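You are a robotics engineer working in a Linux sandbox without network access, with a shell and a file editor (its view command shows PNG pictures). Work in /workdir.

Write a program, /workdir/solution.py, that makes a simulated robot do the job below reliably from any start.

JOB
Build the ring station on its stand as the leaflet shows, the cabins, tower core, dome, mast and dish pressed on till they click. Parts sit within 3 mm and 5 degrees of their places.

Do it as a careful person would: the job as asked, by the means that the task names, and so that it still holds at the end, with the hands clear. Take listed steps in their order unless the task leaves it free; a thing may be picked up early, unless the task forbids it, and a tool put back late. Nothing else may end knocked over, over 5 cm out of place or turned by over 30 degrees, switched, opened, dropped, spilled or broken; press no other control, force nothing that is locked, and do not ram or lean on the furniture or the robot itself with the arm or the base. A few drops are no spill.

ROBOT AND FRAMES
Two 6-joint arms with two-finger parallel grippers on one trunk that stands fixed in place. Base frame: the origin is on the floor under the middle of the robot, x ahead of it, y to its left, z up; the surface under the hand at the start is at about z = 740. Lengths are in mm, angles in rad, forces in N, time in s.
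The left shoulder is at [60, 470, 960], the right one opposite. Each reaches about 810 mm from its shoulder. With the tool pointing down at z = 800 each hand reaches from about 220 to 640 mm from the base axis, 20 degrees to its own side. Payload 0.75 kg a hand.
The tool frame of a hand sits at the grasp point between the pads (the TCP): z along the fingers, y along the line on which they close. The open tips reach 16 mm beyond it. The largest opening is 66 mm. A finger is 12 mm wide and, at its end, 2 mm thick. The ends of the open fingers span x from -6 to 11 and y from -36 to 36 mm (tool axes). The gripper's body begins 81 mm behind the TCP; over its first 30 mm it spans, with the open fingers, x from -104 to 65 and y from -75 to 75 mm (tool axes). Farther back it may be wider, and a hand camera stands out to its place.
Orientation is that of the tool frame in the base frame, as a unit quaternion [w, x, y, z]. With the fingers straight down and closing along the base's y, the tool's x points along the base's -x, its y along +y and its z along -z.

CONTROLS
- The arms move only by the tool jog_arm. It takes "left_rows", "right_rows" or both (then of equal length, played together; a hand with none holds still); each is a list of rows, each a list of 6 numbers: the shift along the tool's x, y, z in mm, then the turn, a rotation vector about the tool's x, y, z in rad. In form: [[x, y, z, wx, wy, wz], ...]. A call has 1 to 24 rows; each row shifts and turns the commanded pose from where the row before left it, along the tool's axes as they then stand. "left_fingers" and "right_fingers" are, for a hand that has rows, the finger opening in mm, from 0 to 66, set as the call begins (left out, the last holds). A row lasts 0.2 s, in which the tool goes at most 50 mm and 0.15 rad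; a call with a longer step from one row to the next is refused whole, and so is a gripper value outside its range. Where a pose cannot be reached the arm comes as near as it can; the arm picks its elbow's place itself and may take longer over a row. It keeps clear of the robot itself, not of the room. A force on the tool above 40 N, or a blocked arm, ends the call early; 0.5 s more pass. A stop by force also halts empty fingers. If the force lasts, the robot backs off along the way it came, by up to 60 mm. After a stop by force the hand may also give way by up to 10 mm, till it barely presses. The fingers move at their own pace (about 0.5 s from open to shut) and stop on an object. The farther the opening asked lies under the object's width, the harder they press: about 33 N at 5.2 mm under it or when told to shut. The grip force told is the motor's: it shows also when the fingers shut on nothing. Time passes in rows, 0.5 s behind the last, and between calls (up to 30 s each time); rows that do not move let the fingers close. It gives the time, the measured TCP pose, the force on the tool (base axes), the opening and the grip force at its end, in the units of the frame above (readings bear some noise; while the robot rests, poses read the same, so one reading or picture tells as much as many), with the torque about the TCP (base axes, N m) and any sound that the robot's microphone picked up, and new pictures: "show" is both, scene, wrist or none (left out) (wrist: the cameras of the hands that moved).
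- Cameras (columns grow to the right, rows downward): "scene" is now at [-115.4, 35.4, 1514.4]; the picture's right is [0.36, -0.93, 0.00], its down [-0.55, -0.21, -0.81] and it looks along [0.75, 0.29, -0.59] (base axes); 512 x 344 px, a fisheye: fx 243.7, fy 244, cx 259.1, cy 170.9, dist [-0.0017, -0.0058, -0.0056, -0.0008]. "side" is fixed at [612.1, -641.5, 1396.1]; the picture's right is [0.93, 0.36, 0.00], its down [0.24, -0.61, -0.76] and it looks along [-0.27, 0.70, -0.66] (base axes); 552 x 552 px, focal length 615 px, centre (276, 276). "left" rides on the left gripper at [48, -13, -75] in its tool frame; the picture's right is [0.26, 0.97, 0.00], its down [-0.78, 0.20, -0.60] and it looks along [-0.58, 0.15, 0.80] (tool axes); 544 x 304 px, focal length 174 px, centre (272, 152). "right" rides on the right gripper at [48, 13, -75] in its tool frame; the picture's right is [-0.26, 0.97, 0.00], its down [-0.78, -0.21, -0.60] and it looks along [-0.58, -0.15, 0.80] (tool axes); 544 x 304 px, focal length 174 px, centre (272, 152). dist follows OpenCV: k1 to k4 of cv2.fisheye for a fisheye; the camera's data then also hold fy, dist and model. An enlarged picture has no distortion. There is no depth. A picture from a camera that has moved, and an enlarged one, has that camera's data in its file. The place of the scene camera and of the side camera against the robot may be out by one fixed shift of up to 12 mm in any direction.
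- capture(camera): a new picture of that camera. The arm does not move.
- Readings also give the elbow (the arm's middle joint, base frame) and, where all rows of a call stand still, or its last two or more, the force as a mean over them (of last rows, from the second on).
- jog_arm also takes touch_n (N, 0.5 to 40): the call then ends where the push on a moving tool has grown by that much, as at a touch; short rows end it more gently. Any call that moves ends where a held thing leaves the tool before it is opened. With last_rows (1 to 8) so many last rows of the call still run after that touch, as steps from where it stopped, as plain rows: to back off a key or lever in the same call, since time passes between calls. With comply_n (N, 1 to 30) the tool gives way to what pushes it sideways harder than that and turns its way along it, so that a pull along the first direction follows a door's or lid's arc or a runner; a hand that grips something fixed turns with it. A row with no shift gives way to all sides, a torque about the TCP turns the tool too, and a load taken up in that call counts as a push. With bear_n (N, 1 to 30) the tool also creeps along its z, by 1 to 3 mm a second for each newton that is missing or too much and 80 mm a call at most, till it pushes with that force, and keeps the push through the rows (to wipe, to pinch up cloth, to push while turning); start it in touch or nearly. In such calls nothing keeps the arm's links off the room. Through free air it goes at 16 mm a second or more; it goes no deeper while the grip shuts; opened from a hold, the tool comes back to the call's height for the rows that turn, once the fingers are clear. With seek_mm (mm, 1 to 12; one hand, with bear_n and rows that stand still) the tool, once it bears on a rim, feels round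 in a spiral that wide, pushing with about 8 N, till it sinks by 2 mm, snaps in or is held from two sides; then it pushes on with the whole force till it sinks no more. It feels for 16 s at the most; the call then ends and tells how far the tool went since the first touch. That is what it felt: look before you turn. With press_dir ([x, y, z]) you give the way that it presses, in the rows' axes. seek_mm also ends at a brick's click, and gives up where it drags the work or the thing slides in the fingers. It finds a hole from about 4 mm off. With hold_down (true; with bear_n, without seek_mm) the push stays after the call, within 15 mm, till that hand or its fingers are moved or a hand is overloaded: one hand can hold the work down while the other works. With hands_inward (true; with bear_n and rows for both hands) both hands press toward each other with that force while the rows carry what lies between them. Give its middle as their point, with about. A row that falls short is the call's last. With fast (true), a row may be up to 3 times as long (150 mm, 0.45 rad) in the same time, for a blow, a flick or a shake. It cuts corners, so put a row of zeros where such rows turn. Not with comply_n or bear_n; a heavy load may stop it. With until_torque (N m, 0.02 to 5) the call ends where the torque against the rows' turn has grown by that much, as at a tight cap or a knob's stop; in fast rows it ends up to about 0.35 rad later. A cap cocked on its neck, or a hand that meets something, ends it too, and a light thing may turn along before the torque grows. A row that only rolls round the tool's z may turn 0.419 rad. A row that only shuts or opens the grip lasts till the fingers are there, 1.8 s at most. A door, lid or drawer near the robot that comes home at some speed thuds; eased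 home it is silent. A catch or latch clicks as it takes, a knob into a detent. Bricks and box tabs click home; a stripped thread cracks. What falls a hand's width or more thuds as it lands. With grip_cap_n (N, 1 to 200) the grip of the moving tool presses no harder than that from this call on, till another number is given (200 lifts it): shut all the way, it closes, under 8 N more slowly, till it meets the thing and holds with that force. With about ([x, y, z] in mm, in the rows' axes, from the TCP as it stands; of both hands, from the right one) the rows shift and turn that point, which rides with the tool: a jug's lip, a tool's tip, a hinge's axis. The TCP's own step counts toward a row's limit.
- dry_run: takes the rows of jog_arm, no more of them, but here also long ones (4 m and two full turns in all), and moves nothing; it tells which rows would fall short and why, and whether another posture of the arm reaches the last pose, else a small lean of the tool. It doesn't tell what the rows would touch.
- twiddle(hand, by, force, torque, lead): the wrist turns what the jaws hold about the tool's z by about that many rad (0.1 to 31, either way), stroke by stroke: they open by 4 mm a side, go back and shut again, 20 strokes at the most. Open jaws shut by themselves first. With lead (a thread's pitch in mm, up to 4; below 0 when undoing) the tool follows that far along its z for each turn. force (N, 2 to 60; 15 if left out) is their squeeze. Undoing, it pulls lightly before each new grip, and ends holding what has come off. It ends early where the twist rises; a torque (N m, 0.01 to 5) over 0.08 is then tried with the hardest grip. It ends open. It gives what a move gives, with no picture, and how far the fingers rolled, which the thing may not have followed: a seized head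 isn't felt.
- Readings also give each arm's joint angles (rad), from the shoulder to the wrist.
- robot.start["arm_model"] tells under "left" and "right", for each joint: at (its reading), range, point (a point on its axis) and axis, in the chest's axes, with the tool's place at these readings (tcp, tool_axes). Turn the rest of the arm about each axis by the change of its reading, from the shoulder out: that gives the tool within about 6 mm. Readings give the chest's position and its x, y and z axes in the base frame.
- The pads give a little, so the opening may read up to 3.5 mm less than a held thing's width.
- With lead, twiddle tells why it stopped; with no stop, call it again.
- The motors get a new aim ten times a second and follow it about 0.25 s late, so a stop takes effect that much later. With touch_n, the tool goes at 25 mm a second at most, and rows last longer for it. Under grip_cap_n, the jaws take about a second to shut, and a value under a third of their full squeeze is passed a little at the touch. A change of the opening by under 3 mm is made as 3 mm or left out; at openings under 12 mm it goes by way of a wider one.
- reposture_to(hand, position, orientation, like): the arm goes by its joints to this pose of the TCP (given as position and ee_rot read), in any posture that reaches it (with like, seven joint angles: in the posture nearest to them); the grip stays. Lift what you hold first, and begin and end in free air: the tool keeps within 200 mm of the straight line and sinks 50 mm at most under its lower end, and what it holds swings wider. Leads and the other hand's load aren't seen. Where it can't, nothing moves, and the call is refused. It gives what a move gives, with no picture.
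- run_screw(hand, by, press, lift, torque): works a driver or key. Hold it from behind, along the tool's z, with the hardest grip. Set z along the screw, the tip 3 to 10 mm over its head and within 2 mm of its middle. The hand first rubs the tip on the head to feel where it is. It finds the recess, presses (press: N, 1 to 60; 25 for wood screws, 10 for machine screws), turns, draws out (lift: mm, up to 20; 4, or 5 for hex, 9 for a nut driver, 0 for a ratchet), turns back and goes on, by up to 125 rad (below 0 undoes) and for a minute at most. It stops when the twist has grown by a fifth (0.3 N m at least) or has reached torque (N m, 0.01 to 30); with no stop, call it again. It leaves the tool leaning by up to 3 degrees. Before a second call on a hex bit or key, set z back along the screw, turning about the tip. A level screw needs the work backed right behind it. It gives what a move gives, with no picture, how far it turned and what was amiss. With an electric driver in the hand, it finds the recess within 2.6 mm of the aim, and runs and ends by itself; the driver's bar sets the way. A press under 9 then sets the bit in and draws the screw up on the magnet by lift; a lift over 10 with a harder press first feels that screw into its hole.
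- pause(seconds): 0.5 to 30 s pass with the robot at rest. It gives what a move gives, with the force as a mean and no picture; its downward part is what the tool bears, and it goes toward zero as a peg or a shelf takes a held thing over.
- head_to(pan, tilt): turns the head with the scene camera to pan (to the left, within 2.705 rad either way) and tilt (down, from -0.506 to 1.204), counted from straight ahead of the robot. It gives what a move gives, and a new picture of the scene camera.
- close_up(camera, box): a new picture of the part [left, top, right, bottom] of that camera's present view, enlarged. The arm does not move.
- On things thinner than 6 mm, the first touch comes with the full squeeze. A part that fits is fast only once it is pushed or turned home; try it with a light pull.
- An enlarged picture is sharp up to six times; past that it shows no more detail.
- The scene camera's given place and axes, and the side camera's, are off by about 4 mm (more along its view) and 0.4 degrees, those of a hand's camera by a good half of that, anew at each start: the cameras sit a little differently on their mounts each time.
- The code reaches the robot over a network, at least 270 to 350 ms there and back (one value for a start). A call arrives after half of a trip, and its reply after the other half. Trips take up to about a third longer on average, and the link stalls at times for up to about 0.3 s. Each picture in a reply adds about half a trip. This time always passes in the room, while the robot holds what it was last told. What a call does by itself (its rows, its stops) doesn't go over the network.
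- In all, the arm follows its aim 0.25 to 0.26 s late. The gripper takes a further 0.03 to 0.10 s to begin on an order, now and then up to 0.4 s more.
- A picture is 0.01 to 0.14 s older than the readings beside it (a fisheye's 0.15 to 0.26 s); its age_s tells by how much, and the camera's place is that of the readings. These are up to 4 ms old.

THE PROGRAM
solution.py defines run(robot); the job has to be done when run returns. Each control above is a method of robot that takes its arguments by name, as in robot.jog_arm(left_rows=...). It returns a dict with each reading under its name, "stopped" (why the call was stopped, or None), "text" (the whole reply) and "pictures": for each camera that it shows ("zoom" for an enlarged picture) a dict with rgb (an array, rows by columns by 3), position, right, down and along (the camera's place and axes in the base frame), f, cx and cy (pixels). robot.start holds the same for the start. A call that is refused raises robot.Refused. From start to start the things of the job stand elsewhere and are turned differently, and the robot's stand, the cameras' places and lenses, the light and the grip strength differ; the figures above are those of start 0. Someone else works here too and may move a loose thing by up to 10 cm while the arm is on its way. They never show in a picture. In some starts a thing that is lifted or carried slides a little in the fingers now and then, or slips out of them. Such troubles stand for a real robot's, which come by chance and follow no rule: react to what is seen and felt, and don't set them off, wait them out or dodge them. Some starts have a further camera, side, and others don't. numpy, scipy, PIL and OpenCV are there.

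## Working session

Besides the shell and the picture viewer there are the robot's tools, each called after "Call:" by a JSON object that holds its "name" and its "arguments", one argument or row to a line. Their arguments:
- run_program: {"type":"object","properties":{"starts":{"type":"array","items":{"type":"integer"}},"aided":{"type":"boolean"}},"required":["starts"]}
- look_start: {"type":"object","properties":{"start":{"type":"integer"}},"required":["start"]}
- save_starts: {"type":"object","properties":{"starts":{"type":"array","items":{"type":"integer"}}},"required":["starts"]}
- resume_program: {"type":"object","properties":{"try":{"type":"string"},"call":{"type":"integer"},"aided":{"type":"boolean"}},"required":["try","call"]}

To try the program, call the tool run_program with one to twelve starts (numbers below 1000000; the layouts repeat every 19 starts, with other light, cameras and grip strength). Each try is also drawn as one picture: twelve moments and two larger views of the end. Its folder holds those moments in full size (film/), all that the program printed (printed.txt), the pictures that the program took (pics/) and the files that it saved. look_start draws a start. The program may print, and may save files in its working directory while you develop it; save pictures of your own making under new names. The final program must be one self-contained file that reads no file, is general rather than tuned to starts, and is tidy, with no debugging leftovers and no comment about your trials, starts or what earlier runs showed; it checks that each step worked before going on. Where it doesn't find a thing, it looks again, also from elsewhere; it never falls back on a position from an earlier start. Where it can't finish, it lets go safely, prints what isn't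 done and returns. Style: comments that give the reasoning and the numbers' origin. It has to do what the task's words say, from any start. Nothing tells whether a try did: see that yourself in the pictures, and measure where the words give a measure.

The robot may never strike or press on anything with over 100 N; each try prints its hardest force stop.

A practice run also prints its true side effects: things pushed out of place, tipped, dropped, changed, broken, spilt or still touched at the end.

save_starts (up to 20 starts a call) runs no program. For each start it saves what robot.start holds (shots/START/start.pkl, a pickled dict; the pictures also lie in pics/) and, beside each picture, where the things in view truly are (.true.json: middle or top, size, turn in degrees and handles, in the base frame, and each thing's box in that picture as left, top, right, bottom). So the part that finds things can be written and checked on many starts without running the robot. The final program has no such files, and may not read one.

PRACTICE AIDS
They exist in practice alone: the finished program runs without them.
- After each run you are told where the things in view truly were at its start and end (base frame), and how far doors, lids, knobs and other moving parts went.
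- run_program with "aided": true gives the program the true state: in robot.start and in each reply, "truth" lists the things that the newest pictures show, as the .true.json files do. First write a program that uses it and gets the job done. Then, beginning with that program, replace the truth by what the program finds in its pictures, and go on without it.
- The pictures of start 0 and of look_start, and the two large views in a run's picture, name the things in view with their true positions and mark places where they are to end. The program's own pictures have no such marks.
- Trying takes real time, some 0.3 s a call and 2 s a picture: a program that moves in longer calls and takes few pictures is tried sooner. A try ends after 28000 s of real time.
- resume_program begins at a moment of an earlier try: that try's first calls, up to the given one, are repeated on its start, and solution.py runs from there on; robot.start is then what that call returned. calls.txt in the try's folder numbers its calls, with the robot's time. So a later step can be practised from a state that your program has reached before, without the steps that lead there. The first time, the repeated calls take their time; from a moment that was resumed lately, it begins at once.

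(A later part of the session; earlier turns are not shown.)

```bash
cd /workdir; cat src/a_geo.py src/b_models.py
```

```text
from functools import lru_cache
from itertools import product

import numpy as np
import cv2
from scipy.optimize import least_squares
from scipy.spatial.transform import Rotation

cv2.setNumThreads(1)

# ---------------------------------------------------------------------------------------------
# Poses (4 x 4 matrices, mm and rad)
# ---------------------------------------------------------------------------------------------

inv = np.linalg.inv
norm = np.linalg.norm
rad = np.radians
PI = np.pi
EYE = np.eye(3)
UP = np.array([0., 0., 1.])


def turn(v):
    return cv2.Rodrigues(np.array(v, float))[0]


def turn_of(R):
    return Rotation.from_matrix(R[:3, :3]).as_rotvec()


def pose(R=EYE, p=(0, 0, 0)):
    T = np.eye(4)
    T[:3, :3], T[:3, 3] = R, p
    return T


def shift(x, y, z):
    return pose(EYE, (x, y, z))


def about_x(a):
    return pose(turn([a, 0, 0]))


def about_y(a):
    return pose(turn([0, a, 0]))


def about_z(a):
    return pose(turn([0, 0, a]))


def carry(T, P):
    return np.asarray(P, float) @ T[:3, :3].T + T[:3, 3]


def unit(v):
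    return v / np.maximum(norm(v, axis=-1, keepdims=True), 1e-12)


def nudge(T, d):
    """T after the shift d[:3] and the turn d[3:] in its own frame."""
    return T @ pose(turn(d[3:]), d[:3])


def apart(A, B):
    """The shift and turn, in A's frame, that lead from A to B."""
    D = inv(A) @ B
    return np.r_[D[:3, 3], turn_of(D)]


def differ(A, B, mm, degrees):
    d = apart(A, B)
    return norm(d[:3]) > mm or norm(d[3:]) > rad(degrees)


def angle(a, b):
    return np.arctan2(norm(np.cross(a, b)), np.dot(a, b))


def doubt(T, mm, degrees, axes=EYE):
    """The covariance of a nudge of T, from standard deviations along and about the given axes."""
    R = np.kron(np.eye(2), T[:3, :3].T @ axes)
    return R @ np.diag(np.r_[np.ones(3) * mm, np.ones(3) * rad(degrees)] ** 2) @ R.T


def doubt_from(T, source, mm, degrees):
    """The covariance of a nudge of T that comes from shifts of the pose source and turns about it."""
    X = inv(T) @ source
    A = np.kron(np.eye(2), X[:3, :3])
    A[:3, 3:] = np.cross(X[:3, 3], X[:3, :3].T).T
    return A @ doubt(pose(), mm, degrees) @ A.T


# ---------------------------------------------------------------------------------------------
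# Solids
# ---------------------------------------------------------------------------------------------

class Shape:
    """A solid as its edges and its triangles.

    An edge is two points and the normals of the two faces that meet there. A sharp edge shows
    whenever one of these faces does, a smooth one only where it is part of the outline.
    paint numbers each edge's colour in TINTS; 0 stands for any colour."""

    def __init__(self, ends=(), normals=(), sharp=(), tris=(), paint=0):
        self.ends = np.array(ends, float).reshape(-1, 2, 3)
        self.normals = np.array(normals, float).reshape(-1, 2, 3)
        self.sharp = np.array(sharp, bool)
        self.tris = np.array(tris, float).reshape(-1, 3, 3)
        self.paint = np.zeros(len(self.ends), int) + paint

    def __add__(self, o):
        return Shape(np.r_[self.ends, o.ends], np.r_[self.normals, o.normals], np.r_[self.sharp, o.sharp],
                     np.r_[self.tris, o.tris], np.r_[self.paint, o.paint])

    def at(self, T):
        return Shape(carry(T, self.ends), self.normals @ T[:3, :3].T, self.sharp, carry(T, self.tris), self.paint)

    def painted(self, paint):
        return Shape(self.ends, self.normals, self.sharp, self.tris, paint)

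    def without(self, drop):
        """Less the edges whose middle points drop() picks: seams inside a flush joint."""
        keep = ~drop(self.ends.mean(1))
        return Shape(self.ends[keep], self.normals[keep], self.sharp[keep], self.tris, self.paint[keep])

    def skin(self, step):
        """Points all over the surface, about step apart."""
        out = []
        for a, b, c in self.tris:
            n = int(max(norm(b - a), norm(c - a), norm(c - b)) / step * 1.5) + 1
            i, j = np.nonzero(np.add.outer(np.arange(n + 1), np.arange(n + 1)) <= n)
            out.append(a + np.outer(i / n, b - a) + np.outer(j / n, c - a))
        P = np.concatenate(out)
        return P[np.unique(np.round(P / step), axis=0, return_index=True)[1]]


def join(shapes):
    return sum(shapes, Shape())


def loft(rings, sharp_rings, cap=None):
    """The skin over closed polygons of equal count, anticlockwise and listed upward."""
    V = np.array(rings, float)
    W = np.roll(V, -1, 1)
    N = unit(np.cross(W[1:] - V[:-1], V[1:] - W[:-1]))
    n = V.shape[1]
    ends, normals, sharp = [], [], []
    around = [np.tile(-UP, (n, 1)), *N, np.tile(UP, (n, 1))]
    for i in range(len(V)):
        ends += zip(V[i], W[i])
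        normals += zip(around[i], around[i + 1])
        sharp += [i in sharp_rings] * n
    for i in range(len(N)):
        if np.abs(N[i][:, 2]).min() < .999:
            before = np.roll(N[i], 1, 0)
            ends += zip(V[i], V[i + 1])
            normals += zip(before, N[i])
            sharp += list((before * N[i]).sum(1) < .8)
    sides = np.r_[np.stack([V[:-1], W[:-1], W[1:]], 2), np.stack([V[:-1], W[1:], V[1:]], 2)]
    cap = np.array(cap or [(0, k, k + 1) for k in range(1, n - 1)])
    return Shape(ends, normals, sharp, np.r_[sides.reshape(-1, 3, 3), V[0][cap[:, ::-1]], V[-1][cap]])


def circle(r, z, n=40):
    a = np.arange(n) * 2 * PI / n
    r = r * 2 / (1 + np.cos(PI / n))        # the polygon straddles the true circle
    return np.c_[r * np.cos(a), r * np.sin(a), np.full(n, z)]


def rectangle(x0, x1, y0, y1, z):
    return [(x0, y0, z), (x1, y0, z), (x1, y1, z), (x0, y1, z)]


def lathe(profile, n=40, smooth=()):
    """A turned part from its (radius, height) outline; the rings in smooth are no creases."""
    return loft([circle(r, z, n) for r, z in profile], set(range(len(profile))) - set(smooth))


def prism(outline, z0, z1, cap=None):
    return loft([[(x, y, z) for x, y in outline] for z in (z0, z1)], {0, 1}, cap)


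def block(x0, x1, y0, y1, z0, z1):
    return loft([rectangle(x0, x1, y0, y1, z) for z in (z0, z1)], {0, 1})


def mark(outline, normal=UP):
    """A closed line on a face: a window, a printed cell, the mouth of a hole."""
    P = np.array(outline, float)
    return Shape(list(zip(P, np.roll(P, -1, 0))), [(normal, normal)] * len(P), [True] * len(P))


def wall_mark(x0, x1, z0, z1, y):
    return mark([(x0, y, z0), (x1, y, z0), (x1, y, z1), (x0, y, z1)], (0, np.sign(y), 0))
from a_geo import *

# A colour as log(red / blue) and log(green / sqrt(red blue)), which shade leaves alone, and how far
# each may stray with the light and the camera's cast.
GREY, WHITE, ORANGE, BLUE, RED, YELLOW, NAVY, SLATE = range(1, 9)
TINTS = {GREY: (-.1, 0, .27, .12), WHITE: (0, 0, .25, .12), ORANGE: (1.55, .1, .7, .22), BLUE: (-1.35, 0, .6, .25),
         RED: (1.2, -.5, .8, .3), YELLOW: (1.5, .52, .75, .22), NAVY: (-.6, -.17, .6, .14), SLATE: (-.42, .04, .25, .12)}
#DEV
import sys; sys.path.insert(0, '/workdir/src')
def m_stand(p):
    zt=p['zt'];z0=zt-p['th'];a=p['aw'];hub=p['hub'];x0,x1,w=p['x0'],p['x1'],p['pw']
    xa=np.sqrt(hub**2-a*a)
    arm=prism([(xa,-a),(x0,-a),(x0,a),(xa,a)],z0,zt)
    arm=arm.without(lambda m:(m[:,0]>x0-.01)|((m[:,0]<xa+.01)&(np.abs(m[:,1])<a-.01)))
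    pad=prism([(x0,-w),(x1,-w),(x1,w),(x0,w),(x0,a),(x0,-a)],zt-p['pth'],zt)
    pad=pad.without(lambda m:(m[:,0]<x0+.01)&(np.abs(m[:,1])<a-.01))
    peg=lathe([(p['pr'],zt),(p['pr'],p['pz']),(p['pr']-p['pc'],p['ptop'])],16)
    arm=arm+pad+join(peg.at(shift(p['px'],s*p['py'],0)) for s in(1,-1))
    s0,s1,sw,sz=p['s0'],p['s1'],p['sw'],p['sz']
    slot=block(s0,s1,-sw,sw,zt,sz)+mark(rectangle(p['m0'],p['m1'],-p['mw'],p['mw'],sz))
    H=lathe([(hub,z0),(hub,zt)],64).without(lambda m:np.abs(m[:,:2]).min(1)<a)
    return (join(arm.at(about_z(k*PI/2)) for k in range(4))+slot+slot.at(about_z(PI))+H
        +lathe([(p['cr'],zt),(p['cr'],p['ctop']-p['cc']),(p['cr']-p['cc'],p['ctop'])],24)
        +lathe([(p['dr'],0),(p['dr'],p['dh'])],64)).painted(GREY)
def m_segment(p):
    ri,ro,A,h=p['ri'],p['ro'],p['A']/80,p['h'];n=20
    a=np.linspace(-A,A,n+1)
    out=[(ro*np.cos(t),ro*np.sin(t)) for t in a]+[(ri*np.cos(t),ri*np.sin(t)) for t in a[::-1]]
    cap=[t for k in range(n) for t in((k,k+1,2*n-k),(k,2*n-k,2*n+1-k))]
    S=prism(out,0,h,cap)
    for s in(1,-1): S=S+mark(circle(p['hr'],h,20)+[p['hx'],s*p['hy'],0])+mark(circle(p['hr'],0,20)+[p['hx'],s*p['hy'],0],-UP)
    for k in(-1.5,-.5,.5,1.5):
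        S=S+mark(rectangle(p['w0'],p['w1'],-p['ww'],p['ww'],h)).at(about_z(k*p['wp']/80))
    return S.at(shift(-80,0,0)).painted(WHITE)
def m_cabin(p):
    S=block(-p['l'],p['l'],-p['w'],p['w'],0,p['h'])
    for k in(-1,0,1):
        for s in(1,-1): S=S+wall_mark(k*p['wp']-p['ww'],k*p['wp']+p['ww'],p['w0'],p['w1'],s*(p['w']+.1))
    stud=lathe([(p['sr'],p['h']),(p['sr'],p['top'])],12)
    return (S+join(stud.at(shift(i*p['sx'],j*p['sy'],0)) for i in(-1.5,-.5,.5,1.5) for j in(-.5,.5))).painted(ORANGE)
def m_core(p):
    r,g,c=p['r'],p['g'],p['c']
    pr=[(r,0)]
    for z in(p['g1'],p['g2']): pr+=[(r,z-p['gw']),(g,z-p['gw']+c),(g,z+p['gw']-c),(r,z+p['gw'])]
    pr+=[(r,p['h']),(p['pr'],p['h']),(p['pr'],p['top']-p['pc']),(p['pr']-p['pc'],p['top'])]
    return (lathe(pr,32)+mark(circle(p['hr'],0),-UP)).painted(GREY)
def m_deck(p):
    r,h=p['r'],p['h']
    return (lathe([(r-p['c'],0),(r,p['c']),(r,p['z1']),(p['r2'],h)],48,smooth=[1,3])+mark(circle(p['hr'],h))+mark(circle(p['hr'],0),-UP)).painted(BLUE)
def m_dome(p):
    a=np.linspace(0,p['amax']/10,9)
    pr=[(p['r'],0)]+[(p['r']*np.cos(t),p['z1']+p['b']*np.sin(t)) for t in a]
    return (lathe(pr,36,smooth=range(1,10))+mark(circle(p['hr'],p['h'],20))+mark(circle(p['br'],0),-UP)).painted(WHITE)
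def m_mast(p):
    c=p['c']
    return lathe([(p['br']-c,0),(p['br'],c),(p['br'],p['z1']),(p['fr'],p['z1']),(p['fr'],p['z2']),(p['r'],p['z3']),(p['r'],p['z4']),(p['r2'],p['z5']),(p['tr'],p['z5']),(p['tr'],p['top']-c),(p['tr']-c,p['top'])],24,smooth=[6]).painted(RED)
def m_dish(p):
    return lathe([(p['hr'],0),(p['hr'],p['z1']),(p['r'],p['z2']),(p['r'],p['top']),(p['ri'],p['top']),(2,p['zb']),(p['pr'],p['zb']),(p['pr'],p['pt'])],36,smooth=[5,6]).painted(YELLOW)
def m_panel(p):
    w,t=p['w'],p['t']
    S=block(-w,w,-t,t,p['z0'],p['top'])
    for s in(1,-1):
        S=S+wall_mark(-15.2,15.2,20.9,75.3,s*(t+.1))
        for i in(-.5,.5):
            for j in(-1.5,-.5,.5,1.5):
                x=i*p['cx'];z=p['cz']+j*p['cp'];S=S+wall_mark(x-p['cw'],x+p['cw'],z-p['ch'],z+p['ch'],s*(t+.1))
    return S.painted(NAVY)+block(-p['tw'],p['tw'],-p['tt'],p['tt'],0,p['z0']).painted(GREY)
def m_tray(p):
    x,y,w,h,f=p['x'],p['y'],p['w'],p['h'],5
    S=block(-x,x,-y,y,0,h);S=Shape(S.ends,S.normals,S.sharp,block(-x,x,-y,y,0,f).tris)
    S=S+join(mark(rectangle(w-x,x-w,w-y,y-w,z)) for z in (f+.05,h))
    return S+Shape(tris=join([block(-x,w-x,-y,y,0,h),block(x-w,x,-y,y,0,h),block(-x,x,-y,w-y,0,h),block(-x,x,y-w,y,0,h)]).tris)
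def m_ring_tray(p): return m_tray(p).painted(SLATE)
def m_tower_tray(p):
    S=m_tray(p)
    for k in 'abc': S=S+lathe([(p[k+'r'],5),(p[k+'r'],p[k+'h'])],16).at(shift(p[k+'x'],p[k+'y'],0))
    S=S+block(-p['mw'],p['mw'],-p['mw'],p['mw'],5,p['mh']).at(shift(p['mx'],p['my'],0))
    for s in(1,-1): S=S+block(-p['pt'],p['pt'],-p['pw'],p['pw'],5,p['ph']).at(shift(p['px'],s*p['py'],0))
    return S.painted(SLATE)
def m_leaflet(p):
    w,b=p['w'],p['b'];N=(-1,0,0)
    S=block(0,4,-w,w,0,p['h'])
    def box(y0,y1,z0,z1): return mark([(-.1,y0,z0),(-.1,y1,z0),(-.1,y1,z1),(-.1,y0,z1)],N)
    S=S+box(b-w,p['y1'],b,p['z1'])+box(p['y2'],w-b,b,p['z1'])
    return S.at(about_y(p['lean']/100))
PAR=dict(
 ring_tray=dict(x=140,y=119.5,w=2.7,h=8.8),
 tower_tray=dict(x=130,y=99.5,w=2.7,h=8.8,ax=26,ay=50.5,ar=4.7,ah=14.5,bx=-69,by=56,br=4.7,bh=13.5,cx=-69,cy=-57,cr=2.3,ch=11,mx=-84,my=0,mw=8,mh=17,px=97,py=45,pt=7.5,pw=15.6,ph=17.5),
 leaflet=dict(w=212,h=310,b=8.3,y1=-52.5,y2=100.3,z1=96,lean=52.4),
 stand=dict(zt=48,th=7.55,pth=7.5,aw=8,hub=22,x0=68.15,x1=90.3,pw=22.75,pr=2.45,ptop=67,pz=65.8,pc=1.2,px=80,py=12,s0=34.1,s1=61.85,sw=5.85,sz=60,m0=37.3,m1=58.7,mw=2.6,cr=4.93,ctop=62,cc=1.2,dr=60,dh=9),
 segment=dict(ri=72.2,ro=89.1,A=60.6,h=9.5,hr=2.7,hx=65.2,hy=48.08,w0=77.4,w1=84.2,ww=5.4,wp=16.7),
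 cabin=dict(l=20.75,w=9.85,h=17.55,wp=12,ww=3,w0=8.3,w1=13.2,sr=2.4,top=19.2,sx=8,sy=8),
 core=dict(r=14,g=13,c=1,g1=10.5,g2=33.5,gw=2.5,h=44,pr=4.93,top=63,pc=1.2,hr=6.2),
 deck=dict(r=25,h=10,z1=8,r2=22,hr=6.2,c=1),
 dome=dict(r=17,z1=10,b=14,amax=13.8,h=23.5,hr=3.2,br=6.2),
 mast=dict(br=2.4,c=.9,z1=9,fr=7,z2=11,r=4.8,z3=13,z4=31,r2=3.8,z5=35,tr=2.4,top=42),
 dish=dict(hr=7,z1=7,r=18,z2=14,top=18,ri=16.7,zb=11,pr=1.3,pt=17),
 panel=dict(w=16,t=1.5,z0=20,top=76,tw=10,tt=1.5,cx=14.35,cz=48.15,cp=13.66,cw=6.6,ch=6.1))
MK=dict(ring_tray=m_ring_tray,tower_tray=m_tower_tray,leaflet=m_leaflet,stand=m_stand,segment=m_segment,cabin=m_cabin,core=m_core,deck=m_deck,dome=m_dome,mast=m_mast,dish=m_dish,panel=m_panel)
SHAPES={k:MK[k](PAR[k]) for k in MK}
#END
# The head camera resolves about a millimetre, so studs and grooves only blur its matches.
SKETCHES = dict(SHAPES,
                ring_tray=SHAPES['ring_tray'].without(lambda m: (np.abs(m[:, :2]) < (139, 119)).all(1)),
                tower_tray=SHAPES['tower_tray'].without(lambda m: (np.abs(np.abs(m[:, :2]) - (127.3, 96.8)) < .01).any(1)),
                cabin=SHAPES['cabin'].without(lambda m: (m[:, 2] > 17) & (np.abs(m[:, :2]) < (18, 8)).all(1)),
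                core=(lathe([(14, 0), (14, 44), (4.9, 44), (4.9, 63)], 32) + mark(circle(6.2, 0), -UP)).painted(GREY),
                mast=lathe([(2.4, 0), (2.4, 9), (7, 9), (4.8, 13), (4.8, 34), (2.4, 35), (2.4, 42)], 16, range(7)).painted(RED))


def fingers(opening):
    """The two fingers in the tool's frame; only their tapering ends have edges to be fitted."""
    out = Shape()
    for side in (1, -1):
        def section(x0, x1, y0, y1, z):
            return rectangle(x0, x1, *sorted((side * (y0 + opening / 2), side * (y1 + opening / 2))), z)
        knee = section(-19.5, 19.3, 4.9, 24.2, -37)
        end = loft([knee, section(-1.1, 8.4, 0, 2.4, 15.6)], ()).without(lambda m: m[:, 2] < -36)
        end.sharp[:] = False
        root = loft([section(-19, 19, 8, 28, -81), section(-19, 25, 8, 29, -58), section(-17, 22.5, 8, 29, -48), knee], ())
        out = out + end + Shape(tris=root.tris)
    return out
```

```bash
cd /workdir; cat src/c_vis.py
```

```text
from b_models import *

# ---------------------------------------------------------------------------------------------
# Fitting a known solid to pictures by its edges
# ---------------------------------------------------------------------------------------------


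class View:
    """An undistorted picture, its lens, and where its camera stood."""

    def __init__(self, data):
        self.rgb = data['rgb']
        self.h, self.w = self.rgb.shape[:2]
        self.f, self.c = float(data['f']), np.array([data['cx'], data['cy']], float) - .5
        R = Rotation.from_matrix(np.c_[data['right'], data['down'], data['along']]).as_matrix()
        self.camera = pose(R, data['position'])
        self.cover = np.zeros((0, 3, 3))       # triangles (camera frame) that may hide what is fitted
        self.kept = {}

    def variant(self, camera=None, cover=()):
        """The same picture, with its camera given in another frame or with more things in the way."""
        v = object.__new__(View)
        v.__dict__.update(self.__dict__)
        v.camera = self.camera if camera is None else camera
        v.cover = np.concatenate([self.cover] + [carry(inv(v.camera) @ T, shape.tris) for shape, T in cover])
        return v

    def with_picture(self, rgb, f, c):
        v = self.variant()
        v.rgb, (v.h, v.w), v.f, v.c, v.kept = rgb, rgb.shape[:2], f, c, {}
        return v

    def shrunk(self, k):
        return self.with_picture(cv2.resize(self.rgb, None, fx=k, fy=k, interpolation=cv2.INTER_AREA), self.f * k, (self.c + .5) * k - .5)

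    def around(self, point, radius):
        """The piece of the picture that shows everything within radius mm of a point."""
        r = radius * self.f / norm(point - self.camera[:3, 3]) + 12
        u = self.project(point)
        lo = np.clip(u - r, 0, (self.w - 24, self.h - 24)).astype(int)
        hi = np.maximum(u + r, lo + 24).astype(int)
        return self.with_picture(self.rgb[lo[1]:hi[1], lo[0]:hi[0]], self.f, self.c - lo)

    def pixel(self, C):
        return C[..., :2] / np.maximum(C[..., 2:], 1.) * self.f + self.c

    def project(self, P):
        return self.pixel(carry(inv(self.camera), P))

    def on_level(self, uv, z):
        """The points at height z that these pixels show."""
        uv = np.asarray(uv, float)
        ray = np.concatenate([(uv - self.c) / self.f, np.ones_like(uv[..., :1])], -1) @ self.camera[:3, :3].T
        return self.camera[:3, 3] + ray * (z - self.camera[2, 3]) / ray[..., 2:]

    def mask(self, tris):
        """The pixels that these triangles (camera frame) cover."""
        mask = np.zeros((self.h, self.w), np.uint8)
        for corners in self.pixel(tris[tris[:, :, 2].min(1) > 1]):
            cv2.fillConvexPoly(mask, np.round(corners * 8).astype(np.int32), 1, shift=3)
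        return mask

    def silhouette(self, shape, T):
        return self.mask(carry(inv(self.camera) @ T, shape.tris))

    def shows(self, points):
        """The share of these points that is in the picture and not covered."""
        C = carry(inv(self.camera), points)
        u = self.pixel(C)
        inside = (u > 0).all(1) & (u < (self.w, self.h)).all(1) & (C[:, 2] > 5)
        inside[inside] = self.rgb[u[inside, 1].astype(int), u[inside, 0].astype(int)].any(1)       # a mosaic's gaps are black
        return (~hidden(C[inside], self.cover)).sum() / len(C)

    def once(self, key, make):
        if key not in self.kept:
            self.kept[key] = make()

    def slopes(self, blur):
        def make():
            I = cv2.GaussianBlur(self.rgb.astype(np.float32), (0, 0), blur)
            level = cv2.blur(I, (int(20 * blur),) * 2) + 40      # contrast counts alike in light and shade
            return [cv2.Sobel(I, cv2.CV_32F, a, 1 - a, scale=1 / 8) / level for a in (1, 0)]
        return self.once(('slopes', blur), make)

    def chroma(self):
        def make():
            L = np.log(cv2.GaussianBlur(self.rgb.astype(np.float32), (0, 0), 1) + 8)
            return L[..., 0] - L[..., 2], L[..., 1] - (L[..., 0] + L[..., 2]) / 2
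        return self.once('chroma', make)

    def likeness(self, paint):
        """For each pixel, from 0 to 1, how well it has that colour."""
        def make():
            (a, b), (a0, b0, da, db) = self.chroma(), TINTS[paint]
            return 1 / (1 + (((a - a0) / da) ** 2 + ((b - b0) / db) ** 2) ** 2)
        return self.once(('likeness', paint), make)

    def edge_map(self, paint, way):
        """At a quarter of the size: how much there is an edge with that colour behind it.

        way counts the edge's outward normal in sixteenths of a turn; from 16 on, either side will do."""
        def plain():
            gx, gy = self.slopes(1.5)
            g = norm(gx * c + gy * s, axis=2) - 1.5 * norm(gy * c - gx * s, axis=2)
            return np.maximum(g, 0) / (np.maximum(g, 0) + .02)

        def make():
            g = self.once(('plain', way % 8), plain)
            if paint:
                like = self.likeness(paint)
                g = g * (.25 + .75 * np.max([np.roll(like, (round(d * s), round(d * c)), (0, 1))
                                             for d in ((3,) if way < 16 else (3, -3))], 0))
            g = cv2.dilate(g.astype(np.float32), np.ones((6, 6)))
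            return cv2.resize(g, (self.w // 4, self.h // 4), interpolation=cv2.INTER_AREA)
        c, s = np.float32([np.cos(way * PI / 8), np.sin(way * PI / 8)])
        return self.once(('map', paint, way), make)


def hidden(P, tris):
    """Which of the points (camera frame) lie behind one of the triangles."""
    out = np.zeros(len(P), bool)
    N = np.cross(tris[:, 1] - tris[:, 0], tris[:, 2] - tris[:, 0])
    D = (N * tris[:, 0]).sum(1)
    keep = (D < -1e-9) & (tris[:, :, 2].min(1) > 1)
    tris, N, D = tris[keep], N[keep], D[keep]
    uv = (P[:, :2] / P[:, 2:]).astype(np.float32)
    tv = (tris[:, :, :2] / tris[:, :, 2:]).astype(np.float32)
    lo, hi = tv.min(1), tv.max(1)
    i, j = np.nonzero((uv[:, :1] >= lo[:, 0]) & (uv[:, :1] <= hi[:, 0]) &
                      (uv[:, 1:] >= lo[:, 1]) & (uv[:, 1:] <= hi[:, 1]))
    a = tv[j] - uv[i, None]
    b = np.roll(a, -1, 1)
    inside = (a[..., 0] * b[..., 1] - a[..., 1] * b[..., 0] <= 0).all(1)
    i, j = i[inside], j[inside]
    out[i[((N[j] * P[i]).sum(1) - D[j]) / norm(N[j], axis=1) < -.1]] = True
    return out


class Contour:
    """Points along the edges that a view should show of a shape at T."""

    def __init__(self, shape, T, view, most=500):
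        self.view, self.T = view, inv(view.camera) @ T
        R = self.T[:3, :3]
        E = carry(self.T, shape.ends)
        front = (shape.normals @ R.T * E.mean(1)[:, None]).sum(2) < 0
        outline = front[:, 0] != front[:, 1]
        uv = view.pixel(E)
        use = np.nonzero((outline | shape.sharp & front.any(1)) & (E[:, :, 2].min(1) > 5) &
                         (uv.max(1) > 0).all(1) & (uv.min(1) < (view.w, view.h)).all(1))[0]
        run = np.r_[0, np.cumsum(np.minimum(norm(uv[use, 1] - uv[use, 0], axis=1), 2000))]
        s = np.arange(1, run[-1], max(2.5, run[-1] / most))
        k = np.searchsorted(run, s, 'right') - 1
        e, t = use[k], (s - run[k]) / (run[k + 1] - run[k])
        D = shape.ends[e, 1] - shape.ends[e, 0]
        P = shape.ends[e, 0] + t[:, None] * D
        C = carry(self.T, P)
        u = view.pixel(C)
        ok = (u > 3).all(1) & (u < (view.w - 4, view.h - 4)).all(1)
        ok[ok] = ~hidden(C[ok], np.r_[carry(self.T, shape.tris), view.cover])
        self.share = ok.mean() if len(ok) else 0.
        e, D, self.P, self.C, self.u = e[ok], D[ok], P[ok], C[ok], u[ok]
        self.edge, self.part = e, t[ok]
        self.outline, self.paint = outline[e], shape.paint[e]
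        d = unit(view.pixel(self.C + .01 * unit(D) @ R.T) - self.u)
        n = np.c_[-d[:, 1], d[:, 0]]
        outward = view.pixel(self.C + .01 * shape.normals[e].sum(1) @ R.T) - self.u
        self.n = n * np.where((outward * n).sum(1, keepdims=True) < 0, -1, 1)

    def pull(self):
        """How the points move along their normals (pixels) with a nudge of the shape."""
        z = self.C[:, 2:]
        g = np.c_[self.n, -(self.n * self.C[:, :2]).sum(1, keepdims=True) / z] * self.view.f / z @ self.T[:3, :3]
        return np.c_[g, np.cross(self.P, g)]

    def steps(self, reach, blur):
        """The colour steps that lie on the normals: the offsets searched, and each step's place and strength."""
        step = blur / 2
        t = np.arange(-np.ceil(reach / step) - 1, np.ceil(reach / step) + 2) * step
        line = self.u[:, None] + t[:, None] * self.n[:, None]
        along = np.c_[self.n[:, 1], -self.n[:, 0]][:, None]
        X, Y = (sum(sample(g, line + s * blur * along) for s in (-1.5, 0, 1.5)) / 3 for g in self.view.slopes(blur))
        nx, ny = self.n.T[:, :, None, None]
        g, skew = norm(X * nx + Y * ny, axis=2), norm(X * ny - Y * nx, axis=2)
        a, b, c = g[:, :-2], g[:, 1:-1], g[:, 2:]
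        peak = (b > a) & (b >= c)
        place = t[1:-1] + step * .5 * (a - c) / np.minimum(a - 2 * b + c, -1e-9) * peak
        strength = np.maximum(b - 2 * skew[:, 1:-1], 0) * blur * peak
        strength = strength / (strength + .02) * (strength > .005)
        # Glare can take a part's colour away, so the wrong colour inside only weakens an outline.
        for paint in set(self.paint) - {0}:
            i = (self.paint == paint) & self.outline
            if i.any():
                inside = line[i, 1:-1] - (1 + 1.5 * blur) * self.n[i, None]
                strength[i] *= .4 + .6 * sample(self.view.likeness(paint), inside)
        return t[1:-1], place, strength


def sample(image, uv):
    return cv2.remap(image, uv.astype(np.float32), None, cv2.INTER_LINEAR)


def sweep(shape, T, view, reach):
    """Slides the shape's picture by up to reach pixels; gives the best match's score and pose."""
    c = Contour(shape, T, view, 300)
    if len(c.u) < 10:
        return 0., T
    r = int(reach / 4) + 1
    ways = np.round(np.arctan2(c.n[:, 1], c.n[:, 0]) / (PI / 8)).astype(int) % 16
    ways = np.where(c.outline, ways, 16 + ways % 8)
    maps = {key: np.pad(view.edge_map(*key), r + 1) for key in set(zip(c.paint, ways))}
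    S = np.zeros((2 * r + 1, 2 * r + 1), np.float32)
    for (x, y), paint, way in zip((c.u // 4).astype(int) + 1, c.paint, ways):
        S += maps[paint, way][y:y + 2 * r + 1, x:x + 2 * r + 1]
    y, x = np.unravel_index(S.argmax(), S.shape)
    middle = c.C.mean(0)
    move = np.array([x - r, y - r, 0]) * 4 / view.f * middle[2]
    return S.max() / (len(c.u) + 10), shift(*view.camera[:3, :3] @ move) @ T


class Fit:
    """The pose of a shape that best explains some views, beginning at start and drawn toward prior.

    T is the pose and cov its covariance; match is the share of the expected edges that were found,
    and rim that share for the outline alone."""

    # Search length (pixels), blur, number of starts, and the widths within which edges count.
    ROUNDS = [(20, 2., 24, (7, 5, 3.5, 2.5)), (12, 1.4, 24, (3.5, 2.5, 1.7)), (7, 1., 16, (2, 1.4, 1)), (4, 1., 1, (1, .8))]

    def __init__(self, shape, views, prior, cov, start=None, first=0):
        self.T, self.cov = prior if start is None else start, cov
        self.match = self.rim = self.count = self.score = 0
        dice = np.random.default_rng(0)
        for reach, blur, starts, widths in self.ROUNDS[first:]:
            seen = [c for c in (Contour(shape, self.T, v) for v in views) if len(c.u) >= 8]
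            if not seen:
                self.match = self.rim = 0
                return
            J = np.concatenate([c.pull() for c in seen])
            found = [c.steps(reach, blur) for c in seen]
            t, place, strength = found[0][0], *(np.concatenate([f[k] for f in found]) for k in (1, 2))
            # Neighbouring points err alike, so a view counts as 40 points, each good to
            # 0.3 pixel in the picture and 0.12 mm in the model.
            worth = np.concatenate([np.full(len(c.u), min(1, 40 / len(c.u))) for c in seen])
            noise = .3 ** 2 + np.concatenate([.12 * c.view.f / c.C[:, 2] for c in seen]) ** 2
            JJ = (J[:, :, None] * J[:, None]).reshape(-1, 36)
            W, home, rows = inv(cov), apart(self.T, prior), np.arange(len(J))
            X = dice.multivariate_normal(np.zeros(6), inv(W + JJ.mean(0).reshape(6, 6) * 40 / reach ** 2), starts)
            X[0] = 0
            for w in widths:
                bell = np.exp(-.5 * (np.subtract.outer(t, t) / w) ** 2)
                L = strength ** 2 @ bell
                target = (strength ** 2 * place) @ bell / (L + 1e-12)
                for _ in range(5):
                    k = np.clip(np.round((X @ J.T - t[0]) / (t[1] - t[0])).astype(int), 0, len(t) - 1)
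                    like = L[rows, k]
                    weight = like / (like + .05) * worth / (noise + w * w / 9)
                    H = (weight @ JJ).reshape(-1, 6, 6) + W
                    X = np.linalg.solve(H, ((weight * target[rows, k]) @ J + W @ home)[..., None])[..., 0]
            score = 4 * np.log1p(like / .05) @ worth - .5 * np.einsum('ki,ij,kj->k', X - home, W, X - home)
            best = score.argmax()
            self.T, self.cov, self.score = nudge(self.T, X[best]), inv(H[best]), score[best]
            near = np.abs(place - (J @ X[best])[:, None]) < .7 + np.sqrt(noise)[:, None]
            hit, outline = np.minimum((strength * near).max(1) * 2.5, 1), np.concatenate([c.outline for c in seen])
            self.match, self.rim, self.count = hit.mean(), hit[outline].sum() / (outline.sum() + 1), len(J)


def locate(shape, view, T, cov, mm, turns=(0,)):
    """The best fit within about mm of T, trying it turned about the vertical by each of turns."""
    middle = carry(T, shape.ends.mean((0, 1)))
    reach = min(mm * view.f / norm(middle - view.camera[:3, 3]), 300)
    tries = [sweep(shape, shift(*middle) @ about_z(a) @ shift(*-middle) @ T, view, reach) for a in turns]
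    fits = []
    for _, found in sorted(tries, key=lambda t: -t[0])[:3]:
        # The sweep keeps the distance; sliding along the line of sight restores the height instead.
        there = carry(found @ inv(T), middle)
        found = shift(*np.clip(view.on_level(view.project(there), middle[2]) - there, -mm, mm)) @ found
        fits.append(Fit(shape, [view], found, cov))
    return max(fits, key=lambda f: f.score)


def mosaic(views, f):
    """One large view, of focal length f, from enlarged pictures that one camera took without moving."""
    corners = np.array([(np.array(p) - v.c) / v.f * f for v in views for p in ((0, 0), (v.w - 1, v.h - 1))])
    c = -corners.min(0)
    size = tuple((corners.max(0) + c).astype(int))
    total, weight = 0, 1e-6
    for v in views:
        k = f / v.f
        A = np.c_[np.eye(2) * k, c - k * v.c]
        # Each picture has its own exposure; a wide blend keeps the seams from looking like edges.
        rim = np.minimum.outer(*(np.minimum(np.arange(n), np.arange(n)[::-1]) for n in (v.h, v.w))).astype(np.float32)
        w = cv2.warpAffine(rim, A, size)[..., None] ** 2
        rgb = cv2.GaussianBlur(v.rgb, (0, 0), .4 / k) if k < .7 else v.rgb
        total, weight = total + w * cv2.warpAffine(rgb, A, size, flags=cv2.INTER_CUBIC), weight + w
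    return views[0].with_picture((total / weight).astype(np.uint8), f, c)
```

```bash
cd /workdir; cat src/d_arm.py
```

```text
from c_vis import *

# ---------------------------------------------------------------------------------------------
# The arms
# ---------------------------------------------------------------------------------------------

# Link lengths and joint ranges as robot.start["arm_model"] gives them. The upper arm is cranked.
UPPER, CRANK, FORE, HAND = np.hypot(300, 60), np.arctan2(60, 300), 300., 199.7
LOW = np.array([-3.05, -1.81, .2, -3.05, .1, -3.05])       # the wrist's pitch stays off its dead point at 0
HIGH = np.array([3.05, 1.22, 3.1, 3.05, 2.19, 3.05])
STRETCH = 594.      # farthest from the shoulder that the wrist is sent; the arm is straight at 606
DOWN = pose(np.diag([-1., 1., -1.]))
TIP = np.array([3.65, 0., 15.6])       # the middle of the fingers' ends in the tool's frame
# The plate that carries both arms ends at this x and z. Balls (tool frame, radius) that cover the hand keep off it.
PLATE = (210., 900.)
HULL = np.array([(0, 45, -96, 48), (0, -45, -96, 48), (-80, 0, -110, 42), (50, 0, -86, 36), (0, 0, -160, 55), (0, 0, -210, 55)], float)
# Each joint's stiffness (N m / rad), from the force that is read when the command lies beyond a hard stop,
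# and the scatter (rad) with which it lands when it is sent somewhere.
STIFFNESS = np.array([70., 270., 250., 90., 125., 12.])
LANDING = np.array([.8, 1.2, 1.5, 1.4, 1.7, 2.]) * 1e-3
JOINT_SETS = [[j for j in range(6) if k >> j & 1] for k in range(1, 64)]


def spin(a, i, j):
    """Rotation matrices for an array of angles, turning axis i toward axis j."""
    R = np.tile(EYE, np.shape(a) + (1, 1))
    R[..., i, i] = R[..., j, j] = np.cos(a)
    R[..., j, i] = np.sin(a)
    R[..., i, j] = -np.sin(a)
    return R


class Trouble(Exception):
    """A step didn't go as planned; the caller looks again and tries anew."""


class Arm:
    """One arm with its hand and camera.

    The motors' readings are off by a fixed angle in each joint, which calibration finds. Poses
    here are true ones; q and aim are the joint angles as read and as last commanded."""

    def __init__(self, robot, name):
        self.robot, self.name = robot, name
        self.side = 1 if name == 'right' else -1
        self.shoulder = np.array([60., -470. * self.side, 960.])
        self.offset, self.reach, self.extra_lag = np.zeros(6), np.zeros(3), np.zeros((2, 6))
        self.clicks = self.pops = 0
        self.note(robot.start)
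        self.aim = self.q
        self.lens = View(robot.start['pictures'][name])
        self.eye_read = inv(self.forward(self.q)) @ self.lens.camera
        self.eye = self.eye_read
        self.parked, self.calibrated, self.held = False, False, None

    def forward(self, q):
        s = self.side
        A = spin(s * q[0], 0, 1)
        F = A @ spin(q[1] + q[2], 2, 0)
        R = F @ spin(s * q[3], 0, 1) @ spin(q[4], 2, 0) @ spin(s * q[5], 0, 1)
        return pose(R, self.shoulder + UPPER * (A @ spin(q[1] + CRANK, 2, 0))[:, 2] + FORE * F[:, 2] + HAND * R[:, 2])

    def inverse(self, T):
        """The joint angles, elbow up, for a pose or an array of poses; stretched out where too far."""
        s = self.side
        w = T[..., :3, 3] - HAND * T[..., :3, 2] - self.shoulder
        d = norm(w, axis=-1)
        yaw = np.arctan2(w[..., 1], w[..., 0])
        bend = np.arccos(np.clip((d * d - UPPER ** 2 - FORE ** 2) / (2 * UPPER * FORE), -1, 1))
        lean = np.arccos(w[..., 2] / d) - np.arctan2(FORE * np.sin(bend), UPPER + FORE * np.cos(bend))
        M = spin(-lean - bend, 2, 0) @ spin(-yaw, 0, 1) @ T[..., :3, :3]
        return np.stack([s * yaw, lean - CRANK, bend + CRANK, s * np.arctan2(M[..., 1, 2], M[..., 0, 2]),
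                         np.arccos(np.clip(M[..., 2, 2], -1, 1)), s * np.arctan2(M[..., 2, 1], -M[..., 2, 0])], -1)

    def tool(self, q=None):
        return self.forward((self.q if q is None else q) + self.offset) @ shift(*self.reach)

    def joints_for(self, T):
        return self.inverse(T @ shift(*-self.reach)) - self.offset

    def plate_gap(self, T, q):
        """The room between the robot's own plate and the hand or the forearm."""
        def gap(x, z, radius):
            return np.hypot(np.maximum(x - PLATE[0], 0), np.maximum(z - PLATE[1], 0)) - radius
        x, z = (T[..., k, :3] @ HULL[:, :3].T + T[..., k, 3:] for k in (0, 2))
        pitch, back = q[..., 1:2] + q[..., 2:3], np.array([70., 140.])
        forearm = gap(x[..., -1:] - back * np.sin(pitch) * np.cos(q[..., :1]), z[..., -1:] - back * np.cos(pitch), 40)
        return np.minimum(gap(x, z, HULL[:, 3]).min(-1), forearm.min(-1))

    def strain(self, T):
        """How awkward poses are for this arm: 0 when easy, infinite when out of reach."""
        q = self.joints_for(T)
        bend = q[..., 2] - CRANK - .015
        d = np.sqrt(UPPER ** 2 + FORE ** 2 + 2 * UPPER * FORE * np.cos(np.maximum(bend, 0)))
        room = (np.minimum(q - LOW, HIGH - q) * (1, 1.8, 1, 1, 1, 1)).min(-1)       # the shoulder needs the least spare
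        room = np.minimum(room, self.plate_gap(T, q) / 120)
        cost = (np.maximum(d - 555, 0) / 25) ** 2 + (np.maximum(.35 - room, 0) / .15) ** 2 + .3 * q[..., 3] ** 2
        return np.where((d < STRETCH) & (room > .08) & (np.abs(q[..., 3]) < 2), cost, np.inf)

    def within_reach(self, T):
        """T, or where that would overstretch the arm, T leaning toward the shoulder and at last drawn there."""
        for _ in range(15):
            w = T[:3, 3] - HAND * T[:3, 2] - self.shoulder
            if norm(w) < STRETCH:
                return T
            T = pose(turn(.02 * np.cross(T[:3, 2], unit(w))) @ T[:3, :3], T[:3, 3])
        w = T[:3, 3] - HAND * T[:3, 2] - self.shoulder
        return shift(*-unit(w) * max(0, norm(w) - STRETCH)) @ T

    def jacobian(self, point):
        """How a point of the tool moves and how the tool turns (base axes) with each joint."""
        T = self.tool()
        return np.array([np.r_[carry(U, point) - carry(T, point), turn_of(U @ inv(T))]
                         for U in (self.tool(self.q + d) for d in np.eye(6) * 1e-4)]).T * 1e4

    def miss(self, T, point):
        """What the point (tool frame) and the tool's orientation lack of T, in base axes."""
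        now = self.tool()
        return np.r_[carry(T, point) - carry(now, point), turn_of(T @ inv(now))]

    def note(self, reply):
        """Takes in a reply's readings. The joints are told to 1 mrad; the position sharpens them."""
        q = np.array(reply[self.name + '_joint angles'])[[0, 1, 3, 4, 5, 6]]
        p = self.forward(q)[:3, 3]
        J = np.array([self.forward(q + d)[:3, 3] - p for d in np.eye(6) * 1e-4]).T * 1e4
        self.q = q + J.T @ np.linalg.solve(J @ J.T + 1e4 * EYE, reply[self.name + '_position'] - p)
        self.opening = reply[self.name + '_opening']
        self.force = np.array(reply[self.name + '_wrist_force'])
        self.reply = reply
        self.listen(reply)

    def listen(self, reply):
        for line in reply['text'].split('\n'):
            if line.startswith('heard'):
                self.clicks += line.count('snap') + line.count('click')
                self.pops += line.count('pop')

    def check(self):
        if self.reply['stopped']:
            self.aim = self.q       # a stop sets the command to the measured pose
            raise Trouble(self.reply['stopped'])

    def jog(self, rows, opening=None):
        args = {self.name + '_rows': [[float(x) for x in row] for row in rows]}
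        if opening is not None:
            args[self.name + '_fingers'] = float(np.clip(opening, 0, 66))
        self.note(self.robot.jog_arm(show='none', **args))
        self.check()

    def command(self, aim):
        """An absolute move. Unlike a jog it leaves no drift in the command, so the fine work is done by it."""
        T = self.forward(aim)
        x, y, z, w = Rotation.from_matrix(T[:3, :3]).as_quat().tolist()
        try:
            self.note(self.robot.reposture_to(hand=self.name, position=T[:3, 3].tolist(), orientation=[w, x, y, z],
                                              like=np.insert(aim, 2, 0).tolist()))
        except self.robot.Refused as refusal:
            raise Trouble(f'a move was refused ({refusal})')
        self.aim = aim
        self.check()

    def grip(self, opening):
        self.jog([[0] * 6] * 2, opening)

    def lag(self, q):
        """Friction and weight leave each joint off its command: by the first row when it last moved
        down its scale, by the second when up. Measured in free air; the shoulder's grows with reach."""
        r = UPPER * np.sin(q[1] + CRANK) + FORE * np.sin(q[1] + q[2])
        return np.array([[2.6, .074 * r, 11, 1.7, 5.5, 2.5], [-2.6, .027 * (r - 285), 1, -1.7, -.5, -3]]) * 1e-3 + self.extra_lag

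    def lead(self, q, aim, goal):
        """The command that takes the joints from q, held by aim, to goal.

        A joint that is to stay is commanded well inside its friction, where the scatter can't move it."""
        most, least = self.lag(goal)
        inside = np.minimum(2 * LANDING, (most - least) / 2)
        stay = np.clip(aim, q - most + inside, q - least - inside)
        return np.where(np.abs(goal - q) > 2e-5, goal - np.where(goal > q, least, most), stay)

    def follow(self, stops, pace=40., opening=None):
        """Runs through the joint angles in stops at pace mm a row, easing in and out."""
        aims, q = [self.aim], self.q
        for stop in stops:
            aims += [self.lead(q, aims[-1], q + (stop - q) * .1)]
            aims += [self.lead(q + (stop - q) * .1, aims[-1], stop)]
            q = stop
        fine = np.concatenate([np.linspace(a, b, 10, endpoint=False) for a, b in zip(aims, aims[1:])] + [aims[-1:]])
        poses = [self.forward(q) for q in fine]
        steps = np.array([apart(A, B) for A, B in zip(poses, poses[1:])])
        run = np.r_[0, np.cumsum(np.maximum(norm(steps[:, :3], axis=1) / pace, norm(steps[:, 3:], axis=1) / .13))]
        n = int(run[-1] + 1)
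        shares = np.minimum(np.minimum(np.arange(1, n + 3), np.arange(n + 2, 0, -1)), 2.5) if n > 3 else np.ones(n)
        at = np.r_[0, np.cumsum(shares)] / shares.sum() * run[-1]
        path = np.array([np.interp(at, run, column) for column in fine.T]).T
        rows = [apart(self.forward(a), self.forward(b)) for a, b in zip(path, path[1:])]
        for first in range(0, len(rows), 24):
            self.jog(rows[first:first + 24], opening)
        self.aim = path[-1]
        if norm(self.tool()[:3, 3] - self.tool(stops[-1])[:3, 3]) > 30:
            self.aim = self.q
            raise Trouble(f'the {self.name} arm fell short')

    def line(self, T, pace=15., opening=None):
        """A straight move."""
        A = self.tool()
        d = apart(A, T)
        n = int(norm(d[:3]) / 15) + 1
        self.follow([self.joints_for(nudge(A, d * (k + 1) / n)) for k in range(n)], pace, opening)

    def rise(self, mm, pace=15.):
        self.line(self.within_reach(shift(0, 0, mm) @ self.tool()), pace)

    def step(self, T, point, within, free=True):
        """One correction toward T by the readings; within scales the six parts of the miss.

        Every joint that moves lands a little off, so it uses the set of joints that promises the least
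        remaining error. In free air, where they land also improves the model of their lag."""
        e, J = self.miss(T, point) / within, self.jacobian(point) / np.array(within)[:, None]
        least, move = e @ e, None
        for chosen in JOINT_SETS:
            dq = np.zeros(6)
            dq[chosen] = np.linalg.solve(J[:, chosen].T @ J[:, chosen] + np.eye(len(chosen)) * 300, J[:, chosen].T @ e)
            left = ((J @ dq - e) ** 2).sum() + ((J * LANDING * (dq != 0)) ** 2).sum() / 2
            if left < least:
                least, move = left, dq
        if move is None:
            return False
        before = self.q
        self.command(self.lead(self.q, self.aim, self.q + move))
        for j in np.nonzero((self.q - before) * np.sign(move) > LANDING / 2)[0] if free else ():
            way = int(move[j] > 0)
            self.extra_lag[way, j] += .25 * np.clip((self.q - self.aim - self.lag(self.q)[way])[j], -.006, .006)
        return True

    def settle(self, T, point, within, tries=4):
        for _ in range(tries):
            if norm(self.miss(T, point) / within) < 1 or not self.step(T, point, within):
                return

    def bear(self, T, point, force):
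        """Presses that point of the tool, held up at T, on what is under it with a force (N, base axes).

        A command that merely lay deeper would also shove sideways, by about 0.7 of the push, since the joints
        give unequally. So each joint is commanded on by just its own torque over its stiffness."""
        q, J = self.joints_for(T), self.jacobian(point)
        lag, sinking = self.lag(q), np.linalg.solve(J, (0, 0, -1, 0, 0, 0))
        trail = lag.mean(0) + np.clip(sinking / 5e-4, -1, 1) * (lag[1] - lag[0]) / 2
        self.command(q - trail + J[:3].T @ force / 1000 / STIFFNESS)

    def picture(self, box):
        """That part of the hand camera's view, enlarged."""
        reply = self.robot.close_up(camera=self.name, box=[float(x) for x in box])
        self.listen(reply)
        view = View(reply['pictures']['zoom'])
        view.q = self.inverse(view.camera @ inv(self.eye_read))
        view.tool = self.tool(view.q)
        return view.variant(view.tool @ self.eye, [(fingers(self.opening), view.tool)])

    def look(self, points, border=1.25):
        """An enlarged picture that takes in these points."""
        size = np.array([self.lens.w, self.lens.h], float)
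        uv = np.clip(self.lens.pixel(carry(inv(self.tool() @ self.eye), points)), 0, size)
        half = size / 2 * np.clip((np.ptp(uv, axis=0) * border / size).max(), 1 / 6, 1)
        middle = np.clip((uv.min(0) + uv.max(0)) / 2, half, size - half)
        return self.picture(np.r_[middle - half, middle + half])

    def find_eye(self):
        """The camera sits some mm off its nominal place; the open fingertips in its picture tell how."""
        tips = [TIP + (0, y, z) for y in (-42, 42) for z in (0, -20)]
        view = self.look(carry(self.tool(), tips)).variant(self.eye_read)
        view.cover, shape, T = view.cover[:0], fingers(self.opening), pose()
        for _ in range(3):
            fit = Fit(shape, [view], pose(), doubt(pose(), 3, .02), T)
            T = fit.T
        if fit.match < .6:
            raise Trouble('the fingertips are not clear in the picture')
        self.eye = inv(T) @ self.eye_read
```

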